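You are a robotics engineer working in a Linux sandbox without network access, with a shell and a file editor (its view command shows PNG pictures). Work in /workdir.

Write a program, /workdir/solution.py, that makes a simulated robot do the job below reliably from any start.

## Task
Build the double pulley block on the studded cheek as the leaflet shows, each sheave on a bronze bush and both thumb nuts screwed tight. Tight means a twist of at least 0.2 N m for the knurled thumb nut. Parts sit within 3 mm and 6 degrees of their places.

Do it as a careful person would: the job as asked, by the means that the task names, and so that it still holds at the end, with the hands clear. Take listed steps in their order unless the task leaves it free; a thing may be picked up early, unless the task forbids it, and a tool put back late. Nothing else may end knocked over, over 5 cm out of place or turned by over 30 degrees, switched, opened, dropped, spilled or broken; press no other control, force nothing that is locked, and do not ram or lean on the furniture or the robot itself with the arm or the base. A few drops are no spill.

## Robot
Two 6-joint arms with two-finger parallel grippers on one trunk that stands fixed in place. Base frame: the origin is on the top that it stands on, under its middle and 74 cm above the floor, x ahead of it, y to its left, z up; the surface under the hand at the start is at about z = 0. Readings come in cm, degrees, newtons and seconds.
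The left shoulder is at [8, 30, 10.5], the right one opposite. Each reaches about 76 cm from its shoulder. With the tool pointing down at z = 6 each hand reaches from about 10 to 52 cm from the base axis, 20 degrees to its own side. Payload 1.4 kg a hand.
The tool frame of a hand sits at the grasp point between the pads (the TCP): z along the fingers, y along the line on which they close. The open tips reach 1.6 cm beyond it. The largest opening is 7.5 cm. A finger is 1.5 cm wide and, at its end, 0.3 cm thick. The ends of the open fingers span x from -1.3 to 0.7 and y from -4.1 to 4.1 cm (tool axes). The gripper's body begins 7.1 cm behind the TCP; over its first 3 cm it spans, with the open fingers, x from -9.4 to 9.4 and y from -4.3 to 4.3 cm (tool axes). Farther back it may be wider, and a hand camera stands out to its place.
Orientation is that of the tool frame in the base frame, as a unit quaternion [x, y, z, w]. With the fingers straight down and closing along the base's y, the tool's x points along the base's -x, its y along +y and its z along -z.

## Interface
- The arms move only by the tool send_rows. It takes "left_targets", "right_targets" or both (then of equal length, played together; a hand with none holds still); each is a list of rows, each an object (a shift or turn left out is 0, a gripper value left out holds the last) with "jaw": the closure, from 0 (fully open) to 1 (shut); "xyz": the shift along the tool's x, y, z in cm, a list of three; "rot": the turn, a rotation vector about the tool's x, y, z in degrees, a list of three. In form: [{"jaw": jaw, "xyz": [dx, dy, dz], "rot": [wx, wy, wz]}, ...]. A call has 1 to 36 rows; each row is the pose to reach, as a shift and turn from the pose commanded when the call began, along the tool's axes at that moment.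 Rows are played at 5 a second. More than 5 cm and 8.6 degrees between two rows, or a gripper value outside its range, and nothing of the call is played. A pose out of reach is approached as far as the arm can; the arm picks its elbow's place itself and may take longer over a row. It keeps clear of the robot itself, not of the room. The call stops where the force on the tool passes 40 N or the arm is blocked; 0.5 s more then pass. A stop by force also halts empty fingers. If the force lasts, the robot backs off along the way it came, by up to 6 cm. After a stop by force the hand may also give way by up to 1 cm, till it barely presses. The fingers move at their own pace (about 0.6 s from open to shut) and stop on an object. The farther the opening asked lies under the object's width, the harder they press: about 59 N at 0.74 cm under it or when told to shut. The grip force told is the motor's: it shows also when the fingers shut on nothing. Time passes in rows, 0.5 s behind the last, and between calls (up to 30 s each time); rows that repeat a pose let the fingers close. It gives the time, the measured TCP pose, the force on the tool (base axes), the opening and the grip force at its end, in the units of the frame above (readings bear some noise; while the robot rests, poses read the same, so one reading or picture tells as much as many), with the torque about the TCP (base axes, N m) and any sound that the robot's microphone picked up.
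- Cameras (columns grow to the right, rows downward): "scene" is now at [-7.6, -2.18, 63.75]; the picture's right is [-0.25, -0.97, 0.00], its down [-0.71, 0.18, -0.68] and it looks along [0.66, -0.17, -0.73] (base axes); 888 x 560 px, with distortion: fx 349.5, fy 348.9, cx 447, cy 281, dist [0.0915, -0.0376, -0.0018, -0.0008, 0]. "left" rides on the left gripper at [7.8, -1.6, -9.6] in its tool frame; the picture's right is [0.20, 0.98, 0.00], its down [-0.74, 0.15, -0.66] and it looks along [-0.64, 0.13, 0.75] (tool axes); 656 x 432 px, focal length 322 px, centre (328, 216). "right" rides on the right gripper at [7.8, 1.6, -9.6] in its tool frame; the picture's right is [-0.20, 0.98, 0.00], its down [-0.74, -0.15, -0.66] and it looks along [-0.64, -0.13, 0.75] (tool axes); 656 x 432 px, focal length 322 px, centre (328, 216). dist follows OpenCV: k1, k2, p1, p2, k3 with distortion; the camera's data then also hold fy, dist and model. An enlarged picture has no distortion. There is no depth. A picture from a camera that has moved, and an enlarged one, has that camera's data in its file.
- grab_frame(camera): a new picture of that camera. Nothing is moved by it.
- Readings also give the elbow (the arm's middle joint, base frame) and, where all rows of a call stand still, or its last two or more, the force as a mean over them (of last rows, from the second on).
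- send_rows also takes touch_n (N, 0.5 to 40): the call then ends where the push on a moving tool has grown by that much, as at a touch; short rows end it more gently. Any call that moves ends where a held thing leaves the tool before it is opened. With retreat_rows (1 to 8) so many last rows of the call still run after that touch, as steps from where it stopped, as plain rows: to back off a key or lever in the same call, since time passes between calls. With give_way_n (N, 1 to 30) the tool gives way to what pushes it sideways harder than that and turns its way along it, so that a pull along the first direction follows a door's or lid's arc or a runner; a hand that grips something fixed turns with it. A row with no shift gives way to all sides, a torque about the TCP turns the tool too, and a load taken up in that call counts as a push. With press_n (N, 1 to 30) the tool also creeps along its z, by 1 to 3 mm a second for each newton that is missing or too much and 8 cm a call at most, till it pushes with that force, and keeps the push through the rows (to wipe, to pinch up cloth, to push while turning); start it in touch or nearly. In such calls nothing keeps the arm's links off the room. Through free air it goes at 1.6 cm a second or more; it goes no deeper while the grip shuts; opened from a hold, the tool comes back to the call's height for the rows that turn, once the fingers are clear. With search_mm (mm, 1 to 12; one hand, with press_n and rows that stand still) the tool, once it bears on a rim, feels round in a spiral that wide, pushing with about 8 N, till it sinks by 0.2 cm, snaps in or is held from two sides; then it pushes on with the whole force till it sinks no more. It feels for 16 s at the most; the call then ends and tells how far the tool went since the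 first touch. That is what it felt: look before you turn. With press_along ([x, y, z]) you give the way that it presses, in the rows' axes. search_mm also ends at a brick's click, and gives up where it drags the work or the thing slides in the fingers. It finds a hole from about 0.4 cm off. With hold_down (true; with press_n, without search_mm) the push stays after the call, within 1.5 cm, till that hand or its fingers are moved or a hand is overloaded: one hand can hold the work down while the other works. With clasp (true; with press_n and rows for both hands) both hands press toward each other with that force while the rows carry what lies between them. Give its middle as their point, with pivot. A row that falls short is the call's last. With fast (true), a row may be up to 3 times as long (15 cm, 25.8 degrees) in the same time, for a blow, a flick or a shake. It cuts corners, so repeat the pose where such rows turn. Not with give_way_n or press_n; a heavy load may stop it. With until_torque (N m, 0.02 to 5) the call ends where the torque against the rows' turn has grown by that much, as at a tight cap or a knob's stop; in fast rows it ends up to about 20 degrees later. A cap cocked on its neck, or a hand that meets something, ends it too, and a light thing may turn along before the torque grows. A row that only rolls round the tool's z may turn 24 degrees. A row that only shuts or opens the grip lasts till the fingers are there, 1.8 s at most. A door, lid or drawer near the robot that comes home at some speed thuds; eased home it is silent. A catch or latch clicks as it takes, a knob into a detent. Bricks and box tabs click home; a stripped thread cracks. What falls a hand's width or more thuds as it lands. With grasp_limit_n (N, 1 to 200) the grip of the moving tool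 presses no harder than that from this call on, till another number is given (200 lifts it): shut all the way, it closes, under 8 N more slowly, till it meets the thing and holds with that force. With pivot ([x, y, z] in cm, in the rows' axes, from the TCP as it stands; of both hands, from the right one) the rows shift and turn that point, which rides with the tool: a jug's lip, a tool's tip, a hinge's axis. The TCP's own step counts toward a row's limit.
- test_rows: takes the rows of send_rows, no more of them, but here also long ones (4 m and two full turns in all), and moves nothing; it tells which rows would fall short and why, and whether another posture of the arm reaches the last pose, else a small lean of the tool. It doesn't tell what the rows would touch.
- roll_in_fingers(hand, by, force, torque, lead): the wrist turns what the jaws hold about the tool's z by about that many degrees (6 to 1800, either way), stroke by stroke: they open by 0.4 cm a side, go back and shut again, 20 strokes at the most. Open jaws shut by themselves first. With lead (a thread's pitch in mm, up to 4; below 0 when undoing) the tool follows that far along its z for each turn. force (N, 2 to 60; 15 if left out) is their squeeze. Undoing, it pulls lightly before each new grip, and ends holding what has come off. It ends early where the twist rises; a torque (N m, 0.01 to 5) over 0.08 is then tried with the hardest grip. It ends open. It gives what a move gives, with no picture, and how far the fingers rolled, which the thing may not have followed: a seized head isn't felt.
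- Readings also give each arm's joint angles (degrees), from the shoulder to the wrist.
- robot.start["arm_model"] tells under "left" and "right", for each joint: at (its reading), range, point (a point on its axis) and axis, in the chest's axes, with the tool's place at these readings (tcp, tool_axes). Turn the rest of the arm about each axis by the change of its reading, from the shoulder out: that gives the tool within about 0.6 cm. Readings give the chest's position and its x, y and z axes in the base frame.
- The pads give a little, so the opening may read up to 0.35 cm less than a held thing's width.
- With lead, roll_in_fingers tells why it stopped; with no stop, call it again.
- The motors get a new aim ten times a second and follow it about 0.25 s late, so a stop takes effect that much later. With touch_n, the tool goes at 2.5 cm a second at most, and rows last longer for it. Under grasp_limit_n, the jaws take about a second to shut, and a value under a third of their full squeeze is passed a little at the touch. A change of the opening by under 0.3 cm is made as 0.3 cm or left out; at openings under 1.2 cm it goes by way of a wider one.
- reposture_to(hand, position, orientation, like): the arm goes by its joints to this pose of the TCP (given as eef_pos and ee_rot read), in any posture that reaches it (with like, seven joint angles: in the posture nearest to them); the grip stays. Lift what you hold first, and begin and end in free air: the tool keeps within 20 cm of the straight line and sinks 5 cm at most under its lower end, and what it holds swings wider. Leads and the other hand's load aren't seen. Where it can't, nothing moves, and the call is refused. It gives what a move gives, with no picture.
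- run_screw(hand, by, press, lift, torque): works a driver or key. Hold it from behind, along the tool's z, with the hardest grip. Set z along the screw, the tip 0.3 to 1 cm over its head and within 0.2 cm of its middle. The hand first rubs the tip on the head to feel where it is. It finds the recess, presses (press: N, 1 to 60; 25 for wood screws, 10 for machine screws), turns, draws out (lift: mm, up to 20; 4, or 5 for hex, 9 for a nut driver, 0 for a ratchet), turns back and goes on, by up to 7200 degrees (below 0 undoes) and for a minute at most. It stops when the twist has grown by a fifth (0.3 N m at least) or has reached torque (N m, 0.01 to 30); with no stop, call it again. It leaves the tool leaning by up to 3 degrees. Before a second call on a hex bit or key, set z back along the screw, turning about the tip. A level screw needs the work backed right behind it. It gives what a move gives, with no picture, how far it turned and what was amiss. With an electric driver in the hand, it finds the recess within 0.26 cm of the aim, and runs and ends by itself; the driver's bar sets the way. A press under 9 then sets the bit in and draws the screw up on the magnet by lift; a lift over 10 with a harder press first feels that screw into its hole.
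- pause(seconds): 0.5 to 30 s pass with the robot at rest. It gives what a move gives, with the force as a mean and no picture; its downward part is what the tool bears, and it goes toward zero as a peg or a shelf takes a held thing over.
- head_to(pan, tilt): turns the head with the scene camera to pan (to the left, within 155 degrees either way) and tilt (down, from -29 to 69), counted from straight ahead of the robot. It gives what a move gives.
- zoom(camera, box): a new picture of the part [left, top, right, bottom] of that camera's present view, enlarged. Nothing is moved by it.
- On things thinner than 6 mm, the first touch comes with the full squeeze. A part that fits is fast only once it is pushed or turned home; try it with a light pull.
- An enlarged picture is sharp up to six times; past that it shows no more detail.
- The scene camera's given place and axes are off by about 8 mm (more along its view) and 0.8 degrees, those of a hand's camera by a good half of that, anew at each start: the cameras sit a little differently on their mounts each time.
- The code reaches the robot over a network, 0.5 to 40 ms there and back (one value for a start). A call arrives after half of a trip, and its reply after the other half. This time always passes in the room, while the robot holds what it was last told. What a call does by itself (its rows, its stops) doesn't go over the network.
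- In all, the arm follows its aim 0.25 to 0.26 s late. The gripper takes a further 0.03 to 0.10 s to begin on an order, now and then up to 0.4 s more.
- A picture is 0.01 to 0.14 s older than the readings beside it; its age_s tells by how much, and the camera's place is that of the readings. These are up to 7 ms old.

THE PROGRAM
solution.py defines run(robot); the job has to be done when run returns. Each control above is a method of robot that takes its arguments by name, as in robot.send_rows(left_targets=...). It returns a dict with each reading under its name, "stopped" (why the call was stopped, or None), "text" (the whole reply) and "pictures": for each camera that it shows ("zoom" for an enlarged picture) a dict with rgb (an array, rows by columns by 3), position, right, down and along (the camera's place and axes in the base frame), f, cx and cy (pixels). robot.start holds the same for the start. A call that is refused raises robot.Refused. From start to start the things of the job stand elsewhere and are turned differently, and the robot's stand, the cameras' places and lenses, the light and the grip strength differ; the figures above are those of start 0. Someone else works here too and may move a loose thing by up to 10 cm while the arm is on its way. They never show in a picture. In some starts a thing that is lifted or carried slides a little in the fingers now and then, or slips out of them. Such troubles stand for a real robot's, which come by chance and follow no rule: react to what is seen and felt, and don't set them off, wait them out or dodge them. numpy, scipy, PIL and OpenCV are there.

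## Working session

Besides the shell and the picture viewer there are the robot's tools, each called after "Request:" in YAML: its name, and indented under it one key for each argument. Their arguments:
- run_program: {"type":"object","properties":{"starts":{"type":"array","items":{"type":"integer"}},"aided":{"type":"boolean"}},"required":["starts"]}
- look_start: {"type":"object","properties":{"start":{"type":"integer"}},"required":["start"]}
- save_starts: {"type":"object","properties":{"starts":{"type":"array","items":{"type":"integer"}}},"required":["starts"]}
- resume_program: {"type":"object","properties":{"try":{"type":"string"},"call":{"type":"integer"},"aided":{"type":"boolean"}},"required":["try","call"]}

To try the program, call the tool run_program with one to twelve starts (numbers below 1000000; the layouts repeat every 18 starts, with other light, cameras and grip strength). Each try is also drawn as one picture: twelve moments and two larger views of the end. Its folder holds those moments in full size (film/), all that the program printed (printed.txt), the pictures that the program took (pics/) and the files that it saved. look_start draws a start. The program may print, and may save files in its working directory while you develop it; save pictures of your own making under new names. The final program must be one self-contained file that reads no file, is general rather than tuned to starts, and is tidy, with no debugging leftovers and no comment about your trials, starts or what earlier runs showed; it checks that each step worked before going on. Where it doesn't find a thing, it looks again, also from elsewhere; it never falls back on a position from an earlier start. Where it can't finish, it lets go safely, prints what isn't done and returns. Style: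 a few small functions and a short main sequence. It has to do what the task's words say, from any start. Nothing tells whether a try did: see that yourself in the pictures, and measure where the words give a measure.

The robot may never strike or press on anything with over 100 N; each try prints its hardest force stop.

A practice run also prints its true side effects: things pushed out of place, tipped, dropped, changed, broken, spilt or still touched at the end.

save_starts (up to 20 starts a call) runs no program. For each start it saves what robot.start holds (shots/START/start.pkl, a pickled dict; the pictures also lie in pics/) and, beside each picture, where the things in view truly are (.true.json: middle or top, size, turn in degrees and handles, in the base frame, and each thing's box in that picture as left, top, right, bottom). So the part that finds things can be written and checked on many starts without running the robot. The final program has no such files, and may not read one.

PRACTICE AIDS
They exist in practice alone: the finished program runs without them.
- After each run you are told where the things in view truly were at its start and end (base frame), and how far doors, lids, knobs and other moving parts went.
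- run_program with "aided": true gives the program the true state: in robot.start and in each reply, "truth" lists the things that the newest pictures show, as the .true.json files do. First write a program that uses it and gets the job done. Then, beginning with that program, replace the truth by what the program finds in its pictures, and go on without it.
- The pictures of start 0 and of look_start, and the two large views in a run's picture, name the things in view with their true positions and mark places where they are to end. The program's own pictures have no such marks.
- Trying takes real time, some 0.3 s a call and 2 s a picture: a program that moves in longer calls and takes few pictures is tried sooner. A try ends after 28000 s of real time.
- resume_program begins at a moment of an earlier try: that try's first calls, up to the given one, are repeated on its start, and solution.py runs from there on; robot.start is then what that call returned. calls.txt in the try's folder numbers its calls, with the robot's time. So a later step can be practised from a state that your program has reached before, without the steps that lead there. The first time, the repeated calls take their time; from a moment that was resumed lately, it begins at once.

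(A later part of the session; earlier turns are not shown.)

```bash
cd /workdir && wc -l dev/src/*.py && cat dev/sol_dev.py && cat dev/sol_r.py
```

```text
   23 dev/src/00_head.py
   99 dev/src/10_poses.py
  230 dev/src/20_shapes.py
  157 dev/src/30_vision.py
  112 dev/src/40_hand.py
  248 dev/src/50_plan.py
  408 dev/src/60_survey.py
  282 dev/src/70_job.py
 1559 total
import sys; sys.path.insert(0,'/workdir/dev')
from harness import *
def run(robot): full(robot)
import sys; sys.path.insert(0,'/workdir/dev')
from harness import *
def run(robot):
    patch(); robot=Rob(robot); B=restore('/workdir/runs/034_start115/cp_16.pkl',robot); S.n=635
    r=robot.pause(seconds=0.5)
    for h in B.hands.values(): h.note(r)
    B.things.remove(min(B.all('nut'),key=lambda t:t.pose[0,3])); B.block.parts.append(Thing('nut',shift(STUD_X,0,6.25)))
    B.block.parts[-1].pose[2,3]=6.25
    lib.attempt(B,lib.STEPS[17][1])
    hook=next(p for p in B.block.parts if p.kind=='hook plate')
    import functools
    s0=lib.stroke; n=[0]
    def stroke(*a):
        n[0]+=1
        if n[0]>7: raise SystemExit
        return s0(*a)
    lib.stroke=stroke
    try: lib.tighten(B,at_hook=bool(hook.pose[0,0]>0))
    except SystemExit: pass
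```

```bash
cd /workdir && cat dev/src/00_head.py dev/src/10_poses.py dev/src/20_shapes.py
```

```text
"""Builds the double pulley block on the studded cheek.

The scene camera finds the parts; the hand cameras measure each part, its seat in the fingers and
the block by fitting their edges. Lengths are in cm, angles in degrees, poses are 4 x 4 matrices.
"""
import contextlib
import copy
import functools
import itertools
import operator

import cv2
import numpy as np
from numpy.linalg import inv, norm
from scipy.optimize import least_squares
from scipy.spatial.distance import cdist
from scipy.spatial.transform import Rotation

FIRST, LAST = operator.itemgetter(0), operator.itemgetter(-1)


class Trouble(Exception):
    """A step did not work."""
# ---------------------------------------------------------------- poses and kinematics

BASES = {"left": (6.0, 30.0, 10.5), "right": (6.0, -30.0, 10.5)}
UPPER_ARM, FOREARM, WRIST, TOOL = 26.4, (24.5, 0.0, 6.0), 7.4, (4.4, 0.0, 16.63)
JOINT_RANGES = np.array([[-145, 145], [-88, 118], [22, 175], [-178, -2], [-88, 88], [-118, 118]])
LONGEST_SPAN = 51.5


def shift(x=0.0, y=0.0, z=0.0):
    pose = np.eye(4)
    pose[:3, 3] = x, y, z
    return pose


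def turn(axis, degrees):
    i, j = {"x": (1, 2), "y": (2, 0), "z": (0, 1)}[axis]
    pose = np.eye(4)
    pose[i, i] = pose[j, j] = np.cos(np.radians(degrees))
    pose[j, i] = np.sin(np.radians(degrees))
    pose[i, j] = -pose[j, i]
    return pose


def make_pose(position, rotation):
    pose = shift(*position)
    pose[:3, :3] = rotation.as_matrix()
    return pose


def apply(pose, points):
    return np.asarray(points) @ pose[:3, :3].T + pose[:3, 3]


def nudged(pose, step):
    """The pose shifted by step[:3] and turned about its own origin by step[3:]."""
    turned = Rotation.from_rotvec(step[3:], degrees=True) * Rotation.from_matrix(pose[:3, :3])
    return make_pose(pose[:3, 3] + step[:3], turned)


def difference(start, end):
    """The step that nudges start to end."""
    spin = Rotation.from_matrix(end[:3, :3] @ start[:3, :3].T).as_rotvec(degrees=True)
    return np.r_[end[:3, 3] - start[:3, 3], spin]


def tilt_of(pose):
    return np.degrees(np.arccos(np.clip(pose[2, 2], -1, 1)))


def yaw_of(pose):
    return np.degrees(np.arctan2(pose[1, 0], pose[0, 0]))


def apart(a, b):
    """The level distance between two poses."""
    return norm(a[:2, 3] - b[:2, 3])


class Arm:
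    """The kinematics of an arm whose joints stand beyond their readings by the offsets."""

    def __init__(self, side):
        self.side, self.base, self.offsets = side, np.array(BASES[side]), np.zeros(6)

    def links(self, joints):
        """The frames of shoulder, elbow, forearm end and tool."""
        shoulder = shift(*self.base) @ turn("z", joints[0]) @ shift(2.0) @ turn("y", joints[1])
        elbow = shoulder @ shift(z=UPPER_ARM) @ turn("y", joints[2] - 90)
        forearm = elbow @ shift(*FOREARM) @ turn("y", joints[3])
        wrist = forearm @ shift(z=-WRIST) @ turn("x", joints[4]) @ turn("z", joints[5]) @ turn("y", 180)
        return shoulder, elbow, forearm, wrist @ shift(*TOOL)

    def tool_pose(self, joints):
        return self.links(joints)[-1]

    def swing_to(self, point):
        return np.degrees(np.arctan2(point[1] - self.base[1], point[0] - self.base[0]))

    def joints_for(self, tool):
        """The joint angles for a tool pose; the elbow comes out just past its range where the arm is too short."""
        wrist = apply(tool, np.negative(TOOL))
        swing = self.swing_to(wrist)
        rest = turn("z", -swing) @ tool @ turn("y", 180)
        pitch = np.arctan2(rest[0, 2], rest[2, 2])
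        out = norm((wrist - self.base)[:2]) - 2.0 + WRIST * np.sin(pitch)
        up = wrist[2] - self.base[2] + WRIST * np.cos(pitch)
        span, lower = min(np.hypot(out, up), LONGEST_SPAN), norm(FOREARM)
        cosines = [(span**2 + UPPER_ARM**2 - lower**2) / (2 * span * UPPER_ARM),
                   (span**2 - UPPER_ARM**2 - lower**2) / (2 * lower * UPPER_ARM)]
        lift, bend = np.arccos(np.clip(cosines, -1, 1))
        shoulder, elbow = np.arctan2(out, up) - lift, bend + np.arctan2(FOREARM[2], FOREARM[0])
        rest_angles = [shoulder, elbow, pitch + np.pi / 2 - shoulder - elbow,
                       -np.arcsin(np.clip(rest[1, 2], -1, 1)), np.arctan2(rest[1, 0], rest[1, 1])]
        return np.r_[swing, np.degrees(rest_angles)]

    def stops(self, margin=0.0):
        """The lowest and the highest joint angles, with a margin."""
        offsets = self.offsets * [1, 1, 0, 1, 1, 1]
        return JOINT_RANGES[:, 0] + offsets + margin, JOINT_RANGES[:, 1] + offsets - margin
# ---------------------------------------------------------------- shapes

class Solid:
    """A body within the box low..high of its own frame; gap() is below zero inside it."""

    pose = np.eye(4)
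    drawn = True

    def moved(self, pose):
        other = copy.copy(self)
        other.pose = pose @ self.pose
        return other


class Box(Solid):
    def __init__(self, low, high, drawn=False):
        self.low, self.high, self.drawn = np.array(low, float), np.array(high, float), drawn

    def gap(self, points):
        beyond = np.maximum(self.low - points, points - self.high)
        return norm(np.maximum(beyond, 0), axis=-1) + np.minimum(beyond.max(-1), 0)

    def lines(self, eye):
        corners = np.array(list(itertools.product(*zip(self.low, self.high))))
        return [np.linspace(a, b, 16)[1:-1] for a, b in itertools.combinations(corners, 2) if (a != b).sum() == 1]


class Balls(Solid):
    """A body made of balls (x, y, z, radius)."""

    drawn = False

    def __init__(self, balls):
        self.centres, self.radii = balls[:, :3], balls[:, 3]
        self.low, self.high = (self.centres - balls[:, 3:]).min(0), (self.centres + balls[:, 3:]).max(0)

    def gap(self, points):
        return (cdist(points.reshape(-1, 3), self.centres) - self.radii).min(1).reshape(points.shape[:-1])


class Round(Solid):
    """An upright round or oval body. Profiles list (radius, height); bores list (x, profile)."""

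    def __init__(self, profile, bores=(), marks=(), oval=False, x=0.0):
        self.profile, self.marks, self.oval, self.pose = np.array(profile, float), list(marks), oval, shift(x)
        self.bores = [(at, np.array(bore, float)) for at, bore in bores]
        self.radius = self.profile[:, 0].max()
        self.low = np.array([-self.radius, -self.radius * self.width(0), self.profile[0, 1]])
        self.high = np.array([self.radius, self.radius * self.width(0), self.profile[-1, 1]])

    def width(self, x):
        return 0.46 * (1 - 0.172 * np.minimum((x / self.radius) ** 2, 1)) if self.oval else 1.0

    def gap(self, points):
        x, y, z = np.moveaxis(points, -1, 0)
        radius = np.interp(z, *self.profile.T[::-1])
        side = np.hypot(x, y) * (1 - radius / (np.hypot(x, y / self.width(x)) + 1e-9))
        for at, bore in self.bores:
            side = np.maximum(side, np.interp(z, *bore.T[::-1]) - np.hypot(x - at, y))
        end = np.maximum(self.low[2] - z, z - self.high[2])
        return np.hypot(np.maximum(side, 0), np.maximum(end, 0)) + np.minimum(np.maximum(side, end), 0)

    def lines(self, eye):
        lines = [circle(radius, z) for radius, z in list(self.profile) + self.marks]
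        for line in lines:
            line[:, 1] *= self.width(line[:, 0])
        lines += [circle(radius, z) + [at, 0, 0] for at, bore in self.bores for radius, z in bore]
        if not self.oval:
            inset = min((self.high[2] - self.low[2]) / 4, 0.2)
            heights = np.linspace(self.low[2] + inset, self.high[2] - inset, max(int(5 * (self.high[2] - self.low[2])) - 1, 3))
            half = np.arccos(min(self.radius / np.hypot(eye[0], eye[1]), 1))
            for angle in np.arctan2(eye[1], eye[0]) + [-half, half]:
                lines.append(np.array([[self.radius * np.cos(angle), self.radius * np.sin(angle), z] for z in heights]))
        return lines


class Finger(Solid):
    """A finger in the tool frame, with its pad at y = offset."""

    HEIGHTS = [-6.3, -4.8, -4.0, -3.0, -2.5, -2.0, -1.5, -1.0, -0.7, 0.0, 0.7, 1.35, 1.6]
    BACKS = [-9.4, -9.4, -6.6, -4.07, -3.72, -3.37, -3.01, -2.65, -2.45, -1.98, -1.4, -0.81, -0.58]
    THICKS = [3.0, 2.8, 2.6, 1.7, 1.273, 1.05, 0.828, 0.693, 0.612, 0.498, 0.37, 0.247, 0.2]
    FRONT = 0.57

    def __init__(self, offset):
        self.pose = shift(y=offset) @ np.diag([1, np.copysign(1, offset), 1, 1])
        self.low, self.high = np.array([-9.4, 0, -6.3]), np.array([self.FRONT, 3.0, 1.6])

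    def gap(self, points):
        x, y, z = np.moveaxis(points, -1, 0)
        back, thick = np.interp(z, self.HEIGHTS, self.BACKS), np.interp(z, self.HEIGHTS, self.THICKS)
        return np.max([back - x, x - self.FRONT, -y, y - thick, z - 1.6, -6.3 - z], axis=0)

    def lines(self, eye):
        z = np.linspace(-2.5, 1.35, 30)
        back = np.c_[np.interp(z, self.HEIGHTS, self.BACKS), 0 * z, z]
        front = np.c_[0 * z + self.FRONT, np.interp(z, self.HEIGHTS, self.THICKS), z]
        return [back, front, np.linspace([-0.4, 0, 1.6], [0.3, 0, 1.6], 8),
                np.linspace([0.47, 0.06, 1.6], [0.47, 0.14, 1.6], 4)]


def circle(radius, z):
    angle = np.linspace(0, 2 * np.pi, int(16 + 16 * radius), endpoint=False)
    return np.c_[radius * np.cos(angle), radius * np.sin(angle), z + 0 * angle]


def tube(radius, height, chamfer, bore, bore_chamfer, marks=()):
    def wall(r, c):
        return [(r - c, 0), (r, abs(c)), (r, height - abs(c)), (r - c, height)] if c else [(r, 0), (r, height)]
    return [Round(wall(radius, chamfer), [(0, wall(bore, -bore_chamfer))], [(r, height) for r in marks])]


def plate(holes):
    return [Round([(6.39, 0), (6.39, 0.8)], [(x, [(r, 0), (r, 0.8)]) for x, r in holes], oval=True)]


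def moved(solids, pose):
    return [solid.moved(pose) for solid in solids]


def fingers(opening):
    return [Finger(opening / 2 + 1e-3), Finger(-opening / 2 - 1e-3)]


STUD_X, STUD_TOP, AXLE_TOP = 4.7, 7.705, 6.0
POSTS, LEANING = (-3, 3), shift(1.4, 0, 1.7) @ turn("y", 44) @ shift(z=-0.125)
HOLES = [(-STUD_X, 0.463), (0, 0.652), (STUD_X, 0.463)]
LEAFLET_FACE = Box([-21, 0, 0], [21, 0.05, 29.7], drawn=True).moved(turn("x", -26.8))
HOOK_LINE = np.array([[10.75 + 1.85 * np.cos(angle), 1.85 * np.sin(angle), 0.8] for angle in np.linspace(-0.5, 2.8, 16)])
SHAPES = {
    "bush": tube(0.91, 1.78, 0.082, 0.621, 0.082),
    "spacer": tube(0.802, 1.8, 0.085, 0.44, 0.085),
    "sheave": tube(2.646, 1.642, 0.1, 0.928, 0.123, marks=(2.14, 1.35)),
    "washer": tube(1.151, 0.25, 0, 0.438, 0),
    "nut": [Round([(1.2, 0), (1.3, 0.1), (1.3, 1.1), (1.2, 1.2)], [(0, [(0.51, 0), (0.431, 0.08), (0.431, 1.2)])])],
    "top cheek": plate(HOLES),
    "hook plate": plate(HOLES) + [Box([6.3, -0.7, 0], [8.6, 0.7, 0.8]), Box([8.6, -2.3, 0], [13.2, 2.3, 0.8])],
    "cheek": plate([]) + [Round([(0.6, 0.8), (0.6, AXLE_TOP - 0.27), (0.4, AXLE_TOP)])]
    + [Round([(0.396, 0.8), (0.396, 5.78), (0.396, STUD_TOP - 0.21), (0.24, STUD_TOP)], x=x) for x in (-STUD_X, STUD_X)],
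    "stand": [Box([-5, -2, 0], [5, 2, 0.8], drawn=True)]
    + [Round(profile, x=x) for x in POSTS for profile in ([(0.6, 0.8), (0.6, 2.2)], [(0.33, 2.2), (0.33, 2.9)])],
    "rack": [Box([-7, -3.6, 0], [13.7, 12.2, 0.8])] + [Box([x - 0.6, -3.6, 0], [x + 0.6, 12.2, 1.8]) for x in (-2, 4.2)],
    "leaflet": [Box([-21, 0, 0], [21, 6, 29.7]).moved(LEAFLET_FACE.pose), Box([-21, 5, 0], [21, 20, 10]),
                Box([-200, 19, 0], [200, 60, 100])],
    "pole": [Round([(radius, 0), (radius, height)]) for radius, height in ((5.3, 1.2), (3.6, 6), (2.4, 70))],
}
PLATES = ("cheek", "hook plate", "top cheek")
OBLONG = PLATES + ("stand",)


class Thing:
    """A thing on the bench; the poses of the parts that it carries are given in its own frame."""

    def __init__(self, kind, pose):
        self.kind, self.pose, self.parts, self.lost = kind, pose, [], False
        self.level = self.lowest

    @property
    def shape(self):
        return SHAPES[self.kind] + [solid for part in self.parts for solid in part.solids]

    @property
    def solids(self):
        return moved(self.shape, self.pose)

    @property
    def toppled(self):
        return tilt_of(self.pose) > 20

    @property
    def middle(self):
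        return apply(self.pose, [0, 0, height_of(self.kind) / 2])

    @property
    def lowest(self):
        dip = SHAPES[self.kind][0].high[0] * norm(self.pose[:2, 2])
        return self.pose[2, 3] + min(self.pose[2, 2] * height_of(self.kind), 0) - dip

    def resting_on(self, level):
        """The like thing put straight down on the level, exactly upright unless it is toppled."""
        if self.toppled:
            return Thing(self.kind, shift(z=level - self.lowest) @ self.pose)
        return Thing(self.kind, upright(self.pose, level))


def upright(pose, level):
    return shift(*pose[:2, 3], level) @ turn("z", yaw_of(pose))


def on_its_side(kind, yaw):
    """The pose of a round part that lies on its side at the origin, with its top toward the yaw."""
    return shift(z=SHAPES[kind][0].high[0]) @ turn("z", yaw) @ turn("y", 90) @ shift(z=-height_of(kind) / 2)


def height_of(kind):
    return max(solid.high[2] for solid in SHAPES[kind])


def gripped_width(kind):
    return 2 * SHAPES[kind][kind == "cheek"].high[1]


def hidden(points, eye, solids):
    """Which of the points the solids hide from the eye."""
    result = np.zeros(len(points), bool)
    for solid in solids:
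        into = inv(solid.pose)
        start = apply(into, points)
        ray = apply(into, eye) - start + 1e-9
        a, b = (solid.low - start) / ray, (solid.high - start) / ray
        near = np.maximum(np.minimum(a, b).max(1), 0.03 / norm(ray, axis=1))
        far = np.minimum(np.maximum(a, b).min(1), 1)
        hit = (near < far) & ~result
        if hit.any():
            steps = np.linspace(near[hit], far[hit], 20)[..., None]
            result[hit] = (solid.gap(start[hit] + steps * ray[hit]) < -0.004).any(0)
    return result


def outline(solids, eye, blockers=()):
    """Points on the edges of the solids that the eye sees, and the edges' directions there."""
    points, directions = [], []
    for solid in solids:
        for line in solid.lines(apply(inv(solid.pose), eye)) if solid.drawn else ():
            line = apply(solid.pose, line)
            points.append(line)
            directions.append(np.gradient(line, axis=0, edge_order=2))
    points, directions = np.vstack(points), np.vstack(directions)
    seen = ~hidden(points, eye, list(solids) + list(blockers))
    return points[seen], directions[seen] / norm(directions[seen], axis=1, keepdims=True)
```

```bash
cd /workdir && cat dev/src/30_vision.py dev/src/40_hand.py
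```

```text
# ---------------------------------------------------------------- fitting shapes to pictures

def camera_pose(picture):
    axes = np.array([picture["right"], picture["down"], picture["along"]], float).T
    return make_pose(picture["position"], Rotation.from_matrix(axes))


class View:
    """A picture with its camera's pose and lens."""

    def __init__(self, picture, pose):
        self.rgb, self.pose = picture["rgb"], pose
        self.focal = np.array([picture["f"], picture.get("fy", picture["f"])])
        self.centre = np.array([picture["cx"], picture["cy"]]) - 0.5
        self.size, self.bulge = np.array(self.rgb.shape[1::-1]), picture.get("dist", (0, 0))[:2]

    @property
    def eye(self):
        return self.pose[:3, 3]

    def lab(self):
        lab = cv2.cvtColor(self.rgb.astype(np.float32) / 255, cv2.COLOR_RGB2Lab)
        return cv2.GaussianBlur(lab * np.float32([1, 1.5, 1.5]), (0, 0), 0.8)

    def pixels(self, points):
        ahead = (points - self.eye) @ self.pose[:3, :3]
        return ahead[..., :2] / np.maximum(ahead[..., 2:], 0.1) * self.focal + self.centre

    def shows(self, points):
        pixels = self.pixels(points)
        return ((pixels > 2) & (pixels < self.size - 3)).all(-1)

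    def scale(self, point):
        """Pixels per cm at the point."""
        return self.focal[0] / max((point - self.eye) @ self.pose[:3, 2], 0.1)

    def box_round(self, point, span):
        """The part of the picture that shows about span cm round the point."""
        half = self.size / 2 * np.clip(span * self.scale(point) / self.size[1], 1 / 6, 1)
        off = self.pixels(point) - self.centre
        square = min(norm(off / self.focal) ** 2, 1.5)
        middle = np.clip(self.centre + off * (1 + np.dot(self.bulge, [square, square**2])), half, self.size - half)
        return np.r_[middle - half, middle + half].tolist()

    def sample(self, pixels, image=None):
        image = self.lab if image is None else image
        return cv2.remap(image, pixels.astype(np.float32), None, cv2.INTER_LINEAR, borderMode=cv2.BORDER_REPLICATE)


class EdgeProbe:
    """The contrast across a shape's edges in a view, and how a small step of the shape moves them."""

    def __init__(self, view, points, directions, origin):
        shown = view.shows(points)
        self.view, points, directions = view, points[shown], directions[shown]
        self.pixels = view.pixels(points)
        along = view.pixels(points + 0.01 * directions) - self.pixels
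        self.along = along / (norm(along, axis=1, keepdims=True) + 1e-9)
        self.across = self.along[:, ::-1] * [-1, 1]
        pull = np.stack([((view.pixels(points + 0.01 * axis) - self.pixels) * self.across).sum(1) * 100
                         for axis in np.eye(3)], axis=1)
        self.slopes = np.c_[pull, np.radians(np.cross(points - origin, pull))]

    def contrast(self, width):
        lines = self.pixels[:, None] + self.across[:, None] * np.arange(-width - 1, width + 2)[:, None]
        colours = sum(self.view.sample(lines + aside * self.along[:, None]) for aside in (-1.2, 0, 1.2)) / 3
        return norm(colours[:, 2:] - colours[:, :-2], axis=2)

    def nearest_edges(self, near):
        """The distance in pixels to the likeliest edge at each point, and that edge's contrast."""
        width = int(2.5 * near) + 2
        contrast = self.contrast(width)
        before, here, after = contrast[:, :-2], contrast[:, 1:-1], contrast[:, 2:]
        offsets = np.arange(1 - width, width)
        merit = ((here >= before) & (here > after)) * here / (here + 4) * np.exp(-0.5 * (offsets / near) ** 2)
        best = np.arange(len(merit)), merit.argmax(1)
        fraction = 0.5 * (before - after)[best] / np.minimum((before + after - 2 * here)[best], -1e-6)
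        return offsets[best[1]] + np.clip(fraction, -0.5, 0.5), here[best] * (merit[best] > 0.05)

    def best_step(self, spread):
        """The step within the spread that lays the edges on most contrast, by shrinking random search."""
        slopes, random = self.slopes * spread, np.random.default_rng(0)
        width = int(np.clip(2.5 * norm(slopes, axis=1).max(), 6, 120))
        contrast = self.contrast(width)
        merit, mean, covariance = contrast / (contrast + 6), np.zeros(6), np.eye(6)
        for _ in range(10):
            steps = random.multivariate_normal(mean, covariance, 600)
            blur = np.sqrt(((slopes @ covariance) * slopes).sum(1).mean()) / 5
            cells = np.clip(np.rint(steps @ slopes.T).astype(int) + width, 0, 2 * width)
            scores = cv2.GaussianBlur(merit, (0, 1), max(blur, 0.5))[np.arange(len(merit)), cells].mean(1)
            best = steps[np.argsort(-scores)[:40]]
            mean, covariance = best.mean(0), np.cov(best.T) * 1.2 + 1e-8 * np.eye(6)
        return mean * spread


def fit(view, shape, pose, spread, blockers=(), rounds=2):
    """Fits the shape's pose to the view. Gives the pose and the share of edges that were found."""
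    start, spread = pose, np.asarray(spread, float) + 1e-6
    for stage, near in enumerate([None] * rounds + [3, 2, 1.5]):
        if stage <= rounds:
            edges = outline(shape, apply(inv(pose), view.eye), moved(blockers, inv(pose)))
        probe = EdgeProbe(view, apply(pose, edges[0]), edges[1] @ pose[:3, :3].T, pose[:3, 3]) if len(edges[0]) else None
        if probe is None or len(probe.pixels) < 25:
            return start, 0.0
        if near is None:
            pose = nudged(pose, probe.best_step(spread * 0.4**stage))
            continue
        distance, contrast = probe.nearest_edges(near)
        slopes, drift, step = probe.slopes * spread, difference(start, pose) / spread, np.zeros(6)
        for _ in range(8):
            weights = contrast / (contrast + 6) / (1 + (2 * (distance - slopes @ step) / near) ** 2) ** 2
            step = np.linalg.solve(slopes.T @ (slopes * weights[:, None]) + 0.3 * np.eye(6),
                                   slopes.T @ (weights * distance) - 0.3 * drift)
        pose = nudged(pose, step * spread)
    return pose, float(np.mean((abs(distance - slopes @ step) < 1) * contrast / (contrast + 1.5)))


def edge_maps(view, centre, half, cell):
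    """The view flattened onto the level square round centre, as edge strength in 8 directions."""
    steps = np.arange(-half, half + 1) * cell
    grid = centre + np.stack(np.broadcast_arrays(steps[None, :], steps[:, None], 0.0), axis=-1)
    smooth = cv2.GaussianBlur(view.lab, (0, 0), max(0.5 * cell * view.scale(centre), 0.3))
    flat = view.sample(view.pixels(grid), smooth)
    dx, dy = cv2.Sobel(flat, -1, 1, 0, scale=0.25), cv2.Sobel(flat, -1, 0, 1, scale=0.25)
    xx, xy, yy = (dx * dx).sum(2), (dx * dy).sum(2), (dy * dy).sum(2)
    angles = np.arange(8, dtype=np.float32)[:, None, None] * np.pi / 8
    strength = np.sqrt(np.maximum(xx * np.sin(angles) ** 2 - xy * np.sin(2 * angles) + yy * np.cos(angles) ** 2, 0))
    return (strength - np.roll(strength, 4, axis=0)) / (np.sqrt(xx + yy) + 5) * view.shows(grid)


def search(view, shape, guesses, reach, count, blockers=()):
    """The likeliest (score, pose) pairs for the shape within reach of the guesses, which differ in yaw only."""
    size = max(norm(np.maximum(-solid.low, solid.high)[:2]) for solid in shape)
    cell = max(0.05 + 0.012 * size, 0.7 / view.scale(guesses[0][:3, 3]))
    outlines = [outline(moved(shape, guess), view.eye, blockers) for guess in guesses]
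    if min(len(points) for points, _ in outlines) < 20:
        return []
    centre = np.r_[guesses[0][:2, 3], np.median(outlines[0][0][:, 2])]
    if view.eye[2] - centre[2] < 0.25 * norm(view.eye - centre):
        return []
    span, templates = int(reach / cell), []
    for points, directions in outlines:
        here, there = (view.eye + ray * (centre[2] - view.eye[2]) / ray[:, 2:]
                       for ray in (points - view.eye, points + 0.01 * directions - view.eye))
        angles = np.rint(np.arctan2(*(there - here).T[1::-1]) * 8 / np.pi) % 8
        templates.append(np.unique(np.c_[angles, np.rint((here - centre)[:, :2] / cell)].astype(int), axis=0))
    border = max(abs(template[:, 1:]).max() for template in templates)
    maps, side = edge_maps(view, centre, span + border, cell), 2 * span + 1
    scores = np.array([sum(maps[k, border + y:border + y + side, border + x:border + x + side]
                           for k, x, y in template) / len(template) for template in templates])
    best, found = scores.max(0), []
    for _ in range(count):
        y, x = np.unravel_index(best.argmax(), best.shape)
        found.append((best[y, x], shift((x - span) * cell, (y - span) * cell) @ guesses[scores[:, y, x].argmax()]))
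        cv2.circle(best, (int(x), int(y)), int(0.6 / cell), -1, -1)
    return found
# ---------------------------------------------------------------- the hands

FULL_OPENING = 7.5


class Hand(Arm):
    """An arm with its camera. Its poses are true ones: it learns the errors of its joint readings."""

    def __init__(self, robot, side):
        super().__init__(side)
        self.robot, self.told, self.lens = robot, Arm(side), robot.start["pictures"][side]
        self.sightings, self.visit, self.load, self.held = [], 0, None, None
        self.note(robot.start)
        told_mount = inv(self.reading) @ camera_pose(self.lens)
        seen, _ = fit(View(self.lens, told_mount), fingers(self.opening), np.eye(4), [0.4] * 3 + [0.45] * 3, rounds=3)
        self.mount = inv(seen) @ told_mount

    def note(self, reply):
        self.reading = make_pose(reply[self.side + "_eef_pos"], Rotation.from_quat(reply[self.side + "_ee_rot"]))
        self.opening, self.aim = reply[self.side + "_opening"], self.reading
        return reply

    @property
    def joints(self):
        return self.told.joints_for(self.reading) + self.offsets

    @property
    def pose(self):
        return self.tool_pose(self.joints)

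    @property
    def solids(self):
        """The fingers and what they hold."""
        load = moved(self.load.shape, self.held) if self.load else []
        return moved(fingers(gripped_width(self.load.kind) if self.load else self.opening) + load, self.pose)

    def balls(self, opening=None):
        """Balls that cover the hand, opened at least that far, and its load."""
        balls = hand_balls(self.side, round(max(self.opening, opening or 0), 1))
        return np.vstack([balls, load_balls(self.load.kind, self.held)]) if self.load else balls

    def move(self, *targets, opening=None, pace=2.6, touching=False, **options):
        """Takes the tool through the targets, by pace cm a row at most.

        What a free move falls short by is made up for in the next one; after a move in touch it is not.
        """
        poses, limit = [self.aim], 22 if options.get("fast") else 8.3
        for target in targets:
            start, joints = poses[-1], np.clip(self.joints_for(target), *self.stops())
            step = difference(start, self.told.tool_pose(joints - self.offsets))
            count = int(max(norm(step[:3]) / pace, norm(step[3:]) / limit)) + 1
            poses += [nudged(start, step * (row + 1) / count) for row in range(count)]
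        jaw = {} if opening is None else {"jaw": float(np.clip(1 - opening / FULL_OPENING, 0, 1))}
        for first in range(0, len(poses) - 1, 36):
            steps = [difference(np.eye(4), inv(poses[first]) @ pose).tolist() for pose in poses[first + 1:first + 37]]
            rows = [{"xyz": step[:3], "rot": step[3:], **jaw} for step in steps]
            reply = self.note(self.robot.send_rows(**{self.side + "_targets": rows}, **options))
            stopped = reply["stopped"] or ""
            if self.load and ("left the tool" in stopped or self.opening < gripped_width(self.load.kind) - 0.6):
                thing, self.load = self.load, None
                thing.lost = True
                raise Trouble(f"the {thing.kind} is not in the fingers")
            if "the force" in stopped or "blocked" in stopped:
                raise Trouble(f"the {self.side} hand has met something")
            if stopped:
                return reply
        if touching:
            self.aim = poses[-1]
        return reply

    def settle(self, target, tolerance=0.06):
        """Works the tool onto the target against the joints' friction, but not against what holds it far off."""
        before = np.inf
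        for _ in range(5):
            miss = norm(difference(self.pose, target) * [1, 1, 0.5, 0.04, 0.04, 0.06])
            if miss < tolerance or miss > max(0.6, 0.8 * before):
                break
            self.move(target)
            before = miss

    def lift(self, height):
        """Raises the fingertips, and any load, straight up to that height at least."""
        lowest = min(apply(self.pose, [0, 0, 1.6])[2], (self.pose @ self.held)[2, 3] if self.load else np.inf)
        if lowest < height - 0.5:
            self.move(shift(z=height - lowest) @ self.pose, pace=1.5)

    def set_opening(self, opening):
        self.visit += 1
        return self.move(self.pose, self.pose, opening=opening)

    def look(self, point, span):
        """An enlarged picture that shows about span cm round the point."""
        box = View(self.lens, self.pose @ self.mount).box_round(point, span)
        return View(self.robot.zoom(camera=self.side, box=box)["pictures"]["zoom"], self.pose @ self.mount)

    def learn(self, name, seen, height):
        """Corrects the joint offsets by the sighting of a thing that stands upright at a known height."""
        in_tool = inv(self.pose) @ seen
        del self.sightings[16:-40]
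        self.sightings.append((f"{name} {self.visit}", self.joints - self.offsets, in_tool, height))
        groups = np.array([sighting[0] for sighting in self.sightings])
        same = groups[:, None] == groups

        def misfit(offsets):
            poses = np.array([self.tool_pose(joints + offsets) @ local for _, joints, local, _ in self.sightings])
            wander = poses[:, :2, 3] - same @ poses[:, :2, 3] / same.sum(1, keepdims=True)
            heights = poses[:, 2, 3] - [sighting[3] for sighting in self.sightings]
            return np.r_[wander.ravel() / 0.1, heights / 0.12, poses[:, :2, 2].ravel() / 0.006,
                         offsets / [1, 1, 1, 2, 2, 3]]

        self.offsets = least_squares(misfit, self.offsets, loss="soft_l1", max_nfev=4).x
        return self.pose @ in_tool
```

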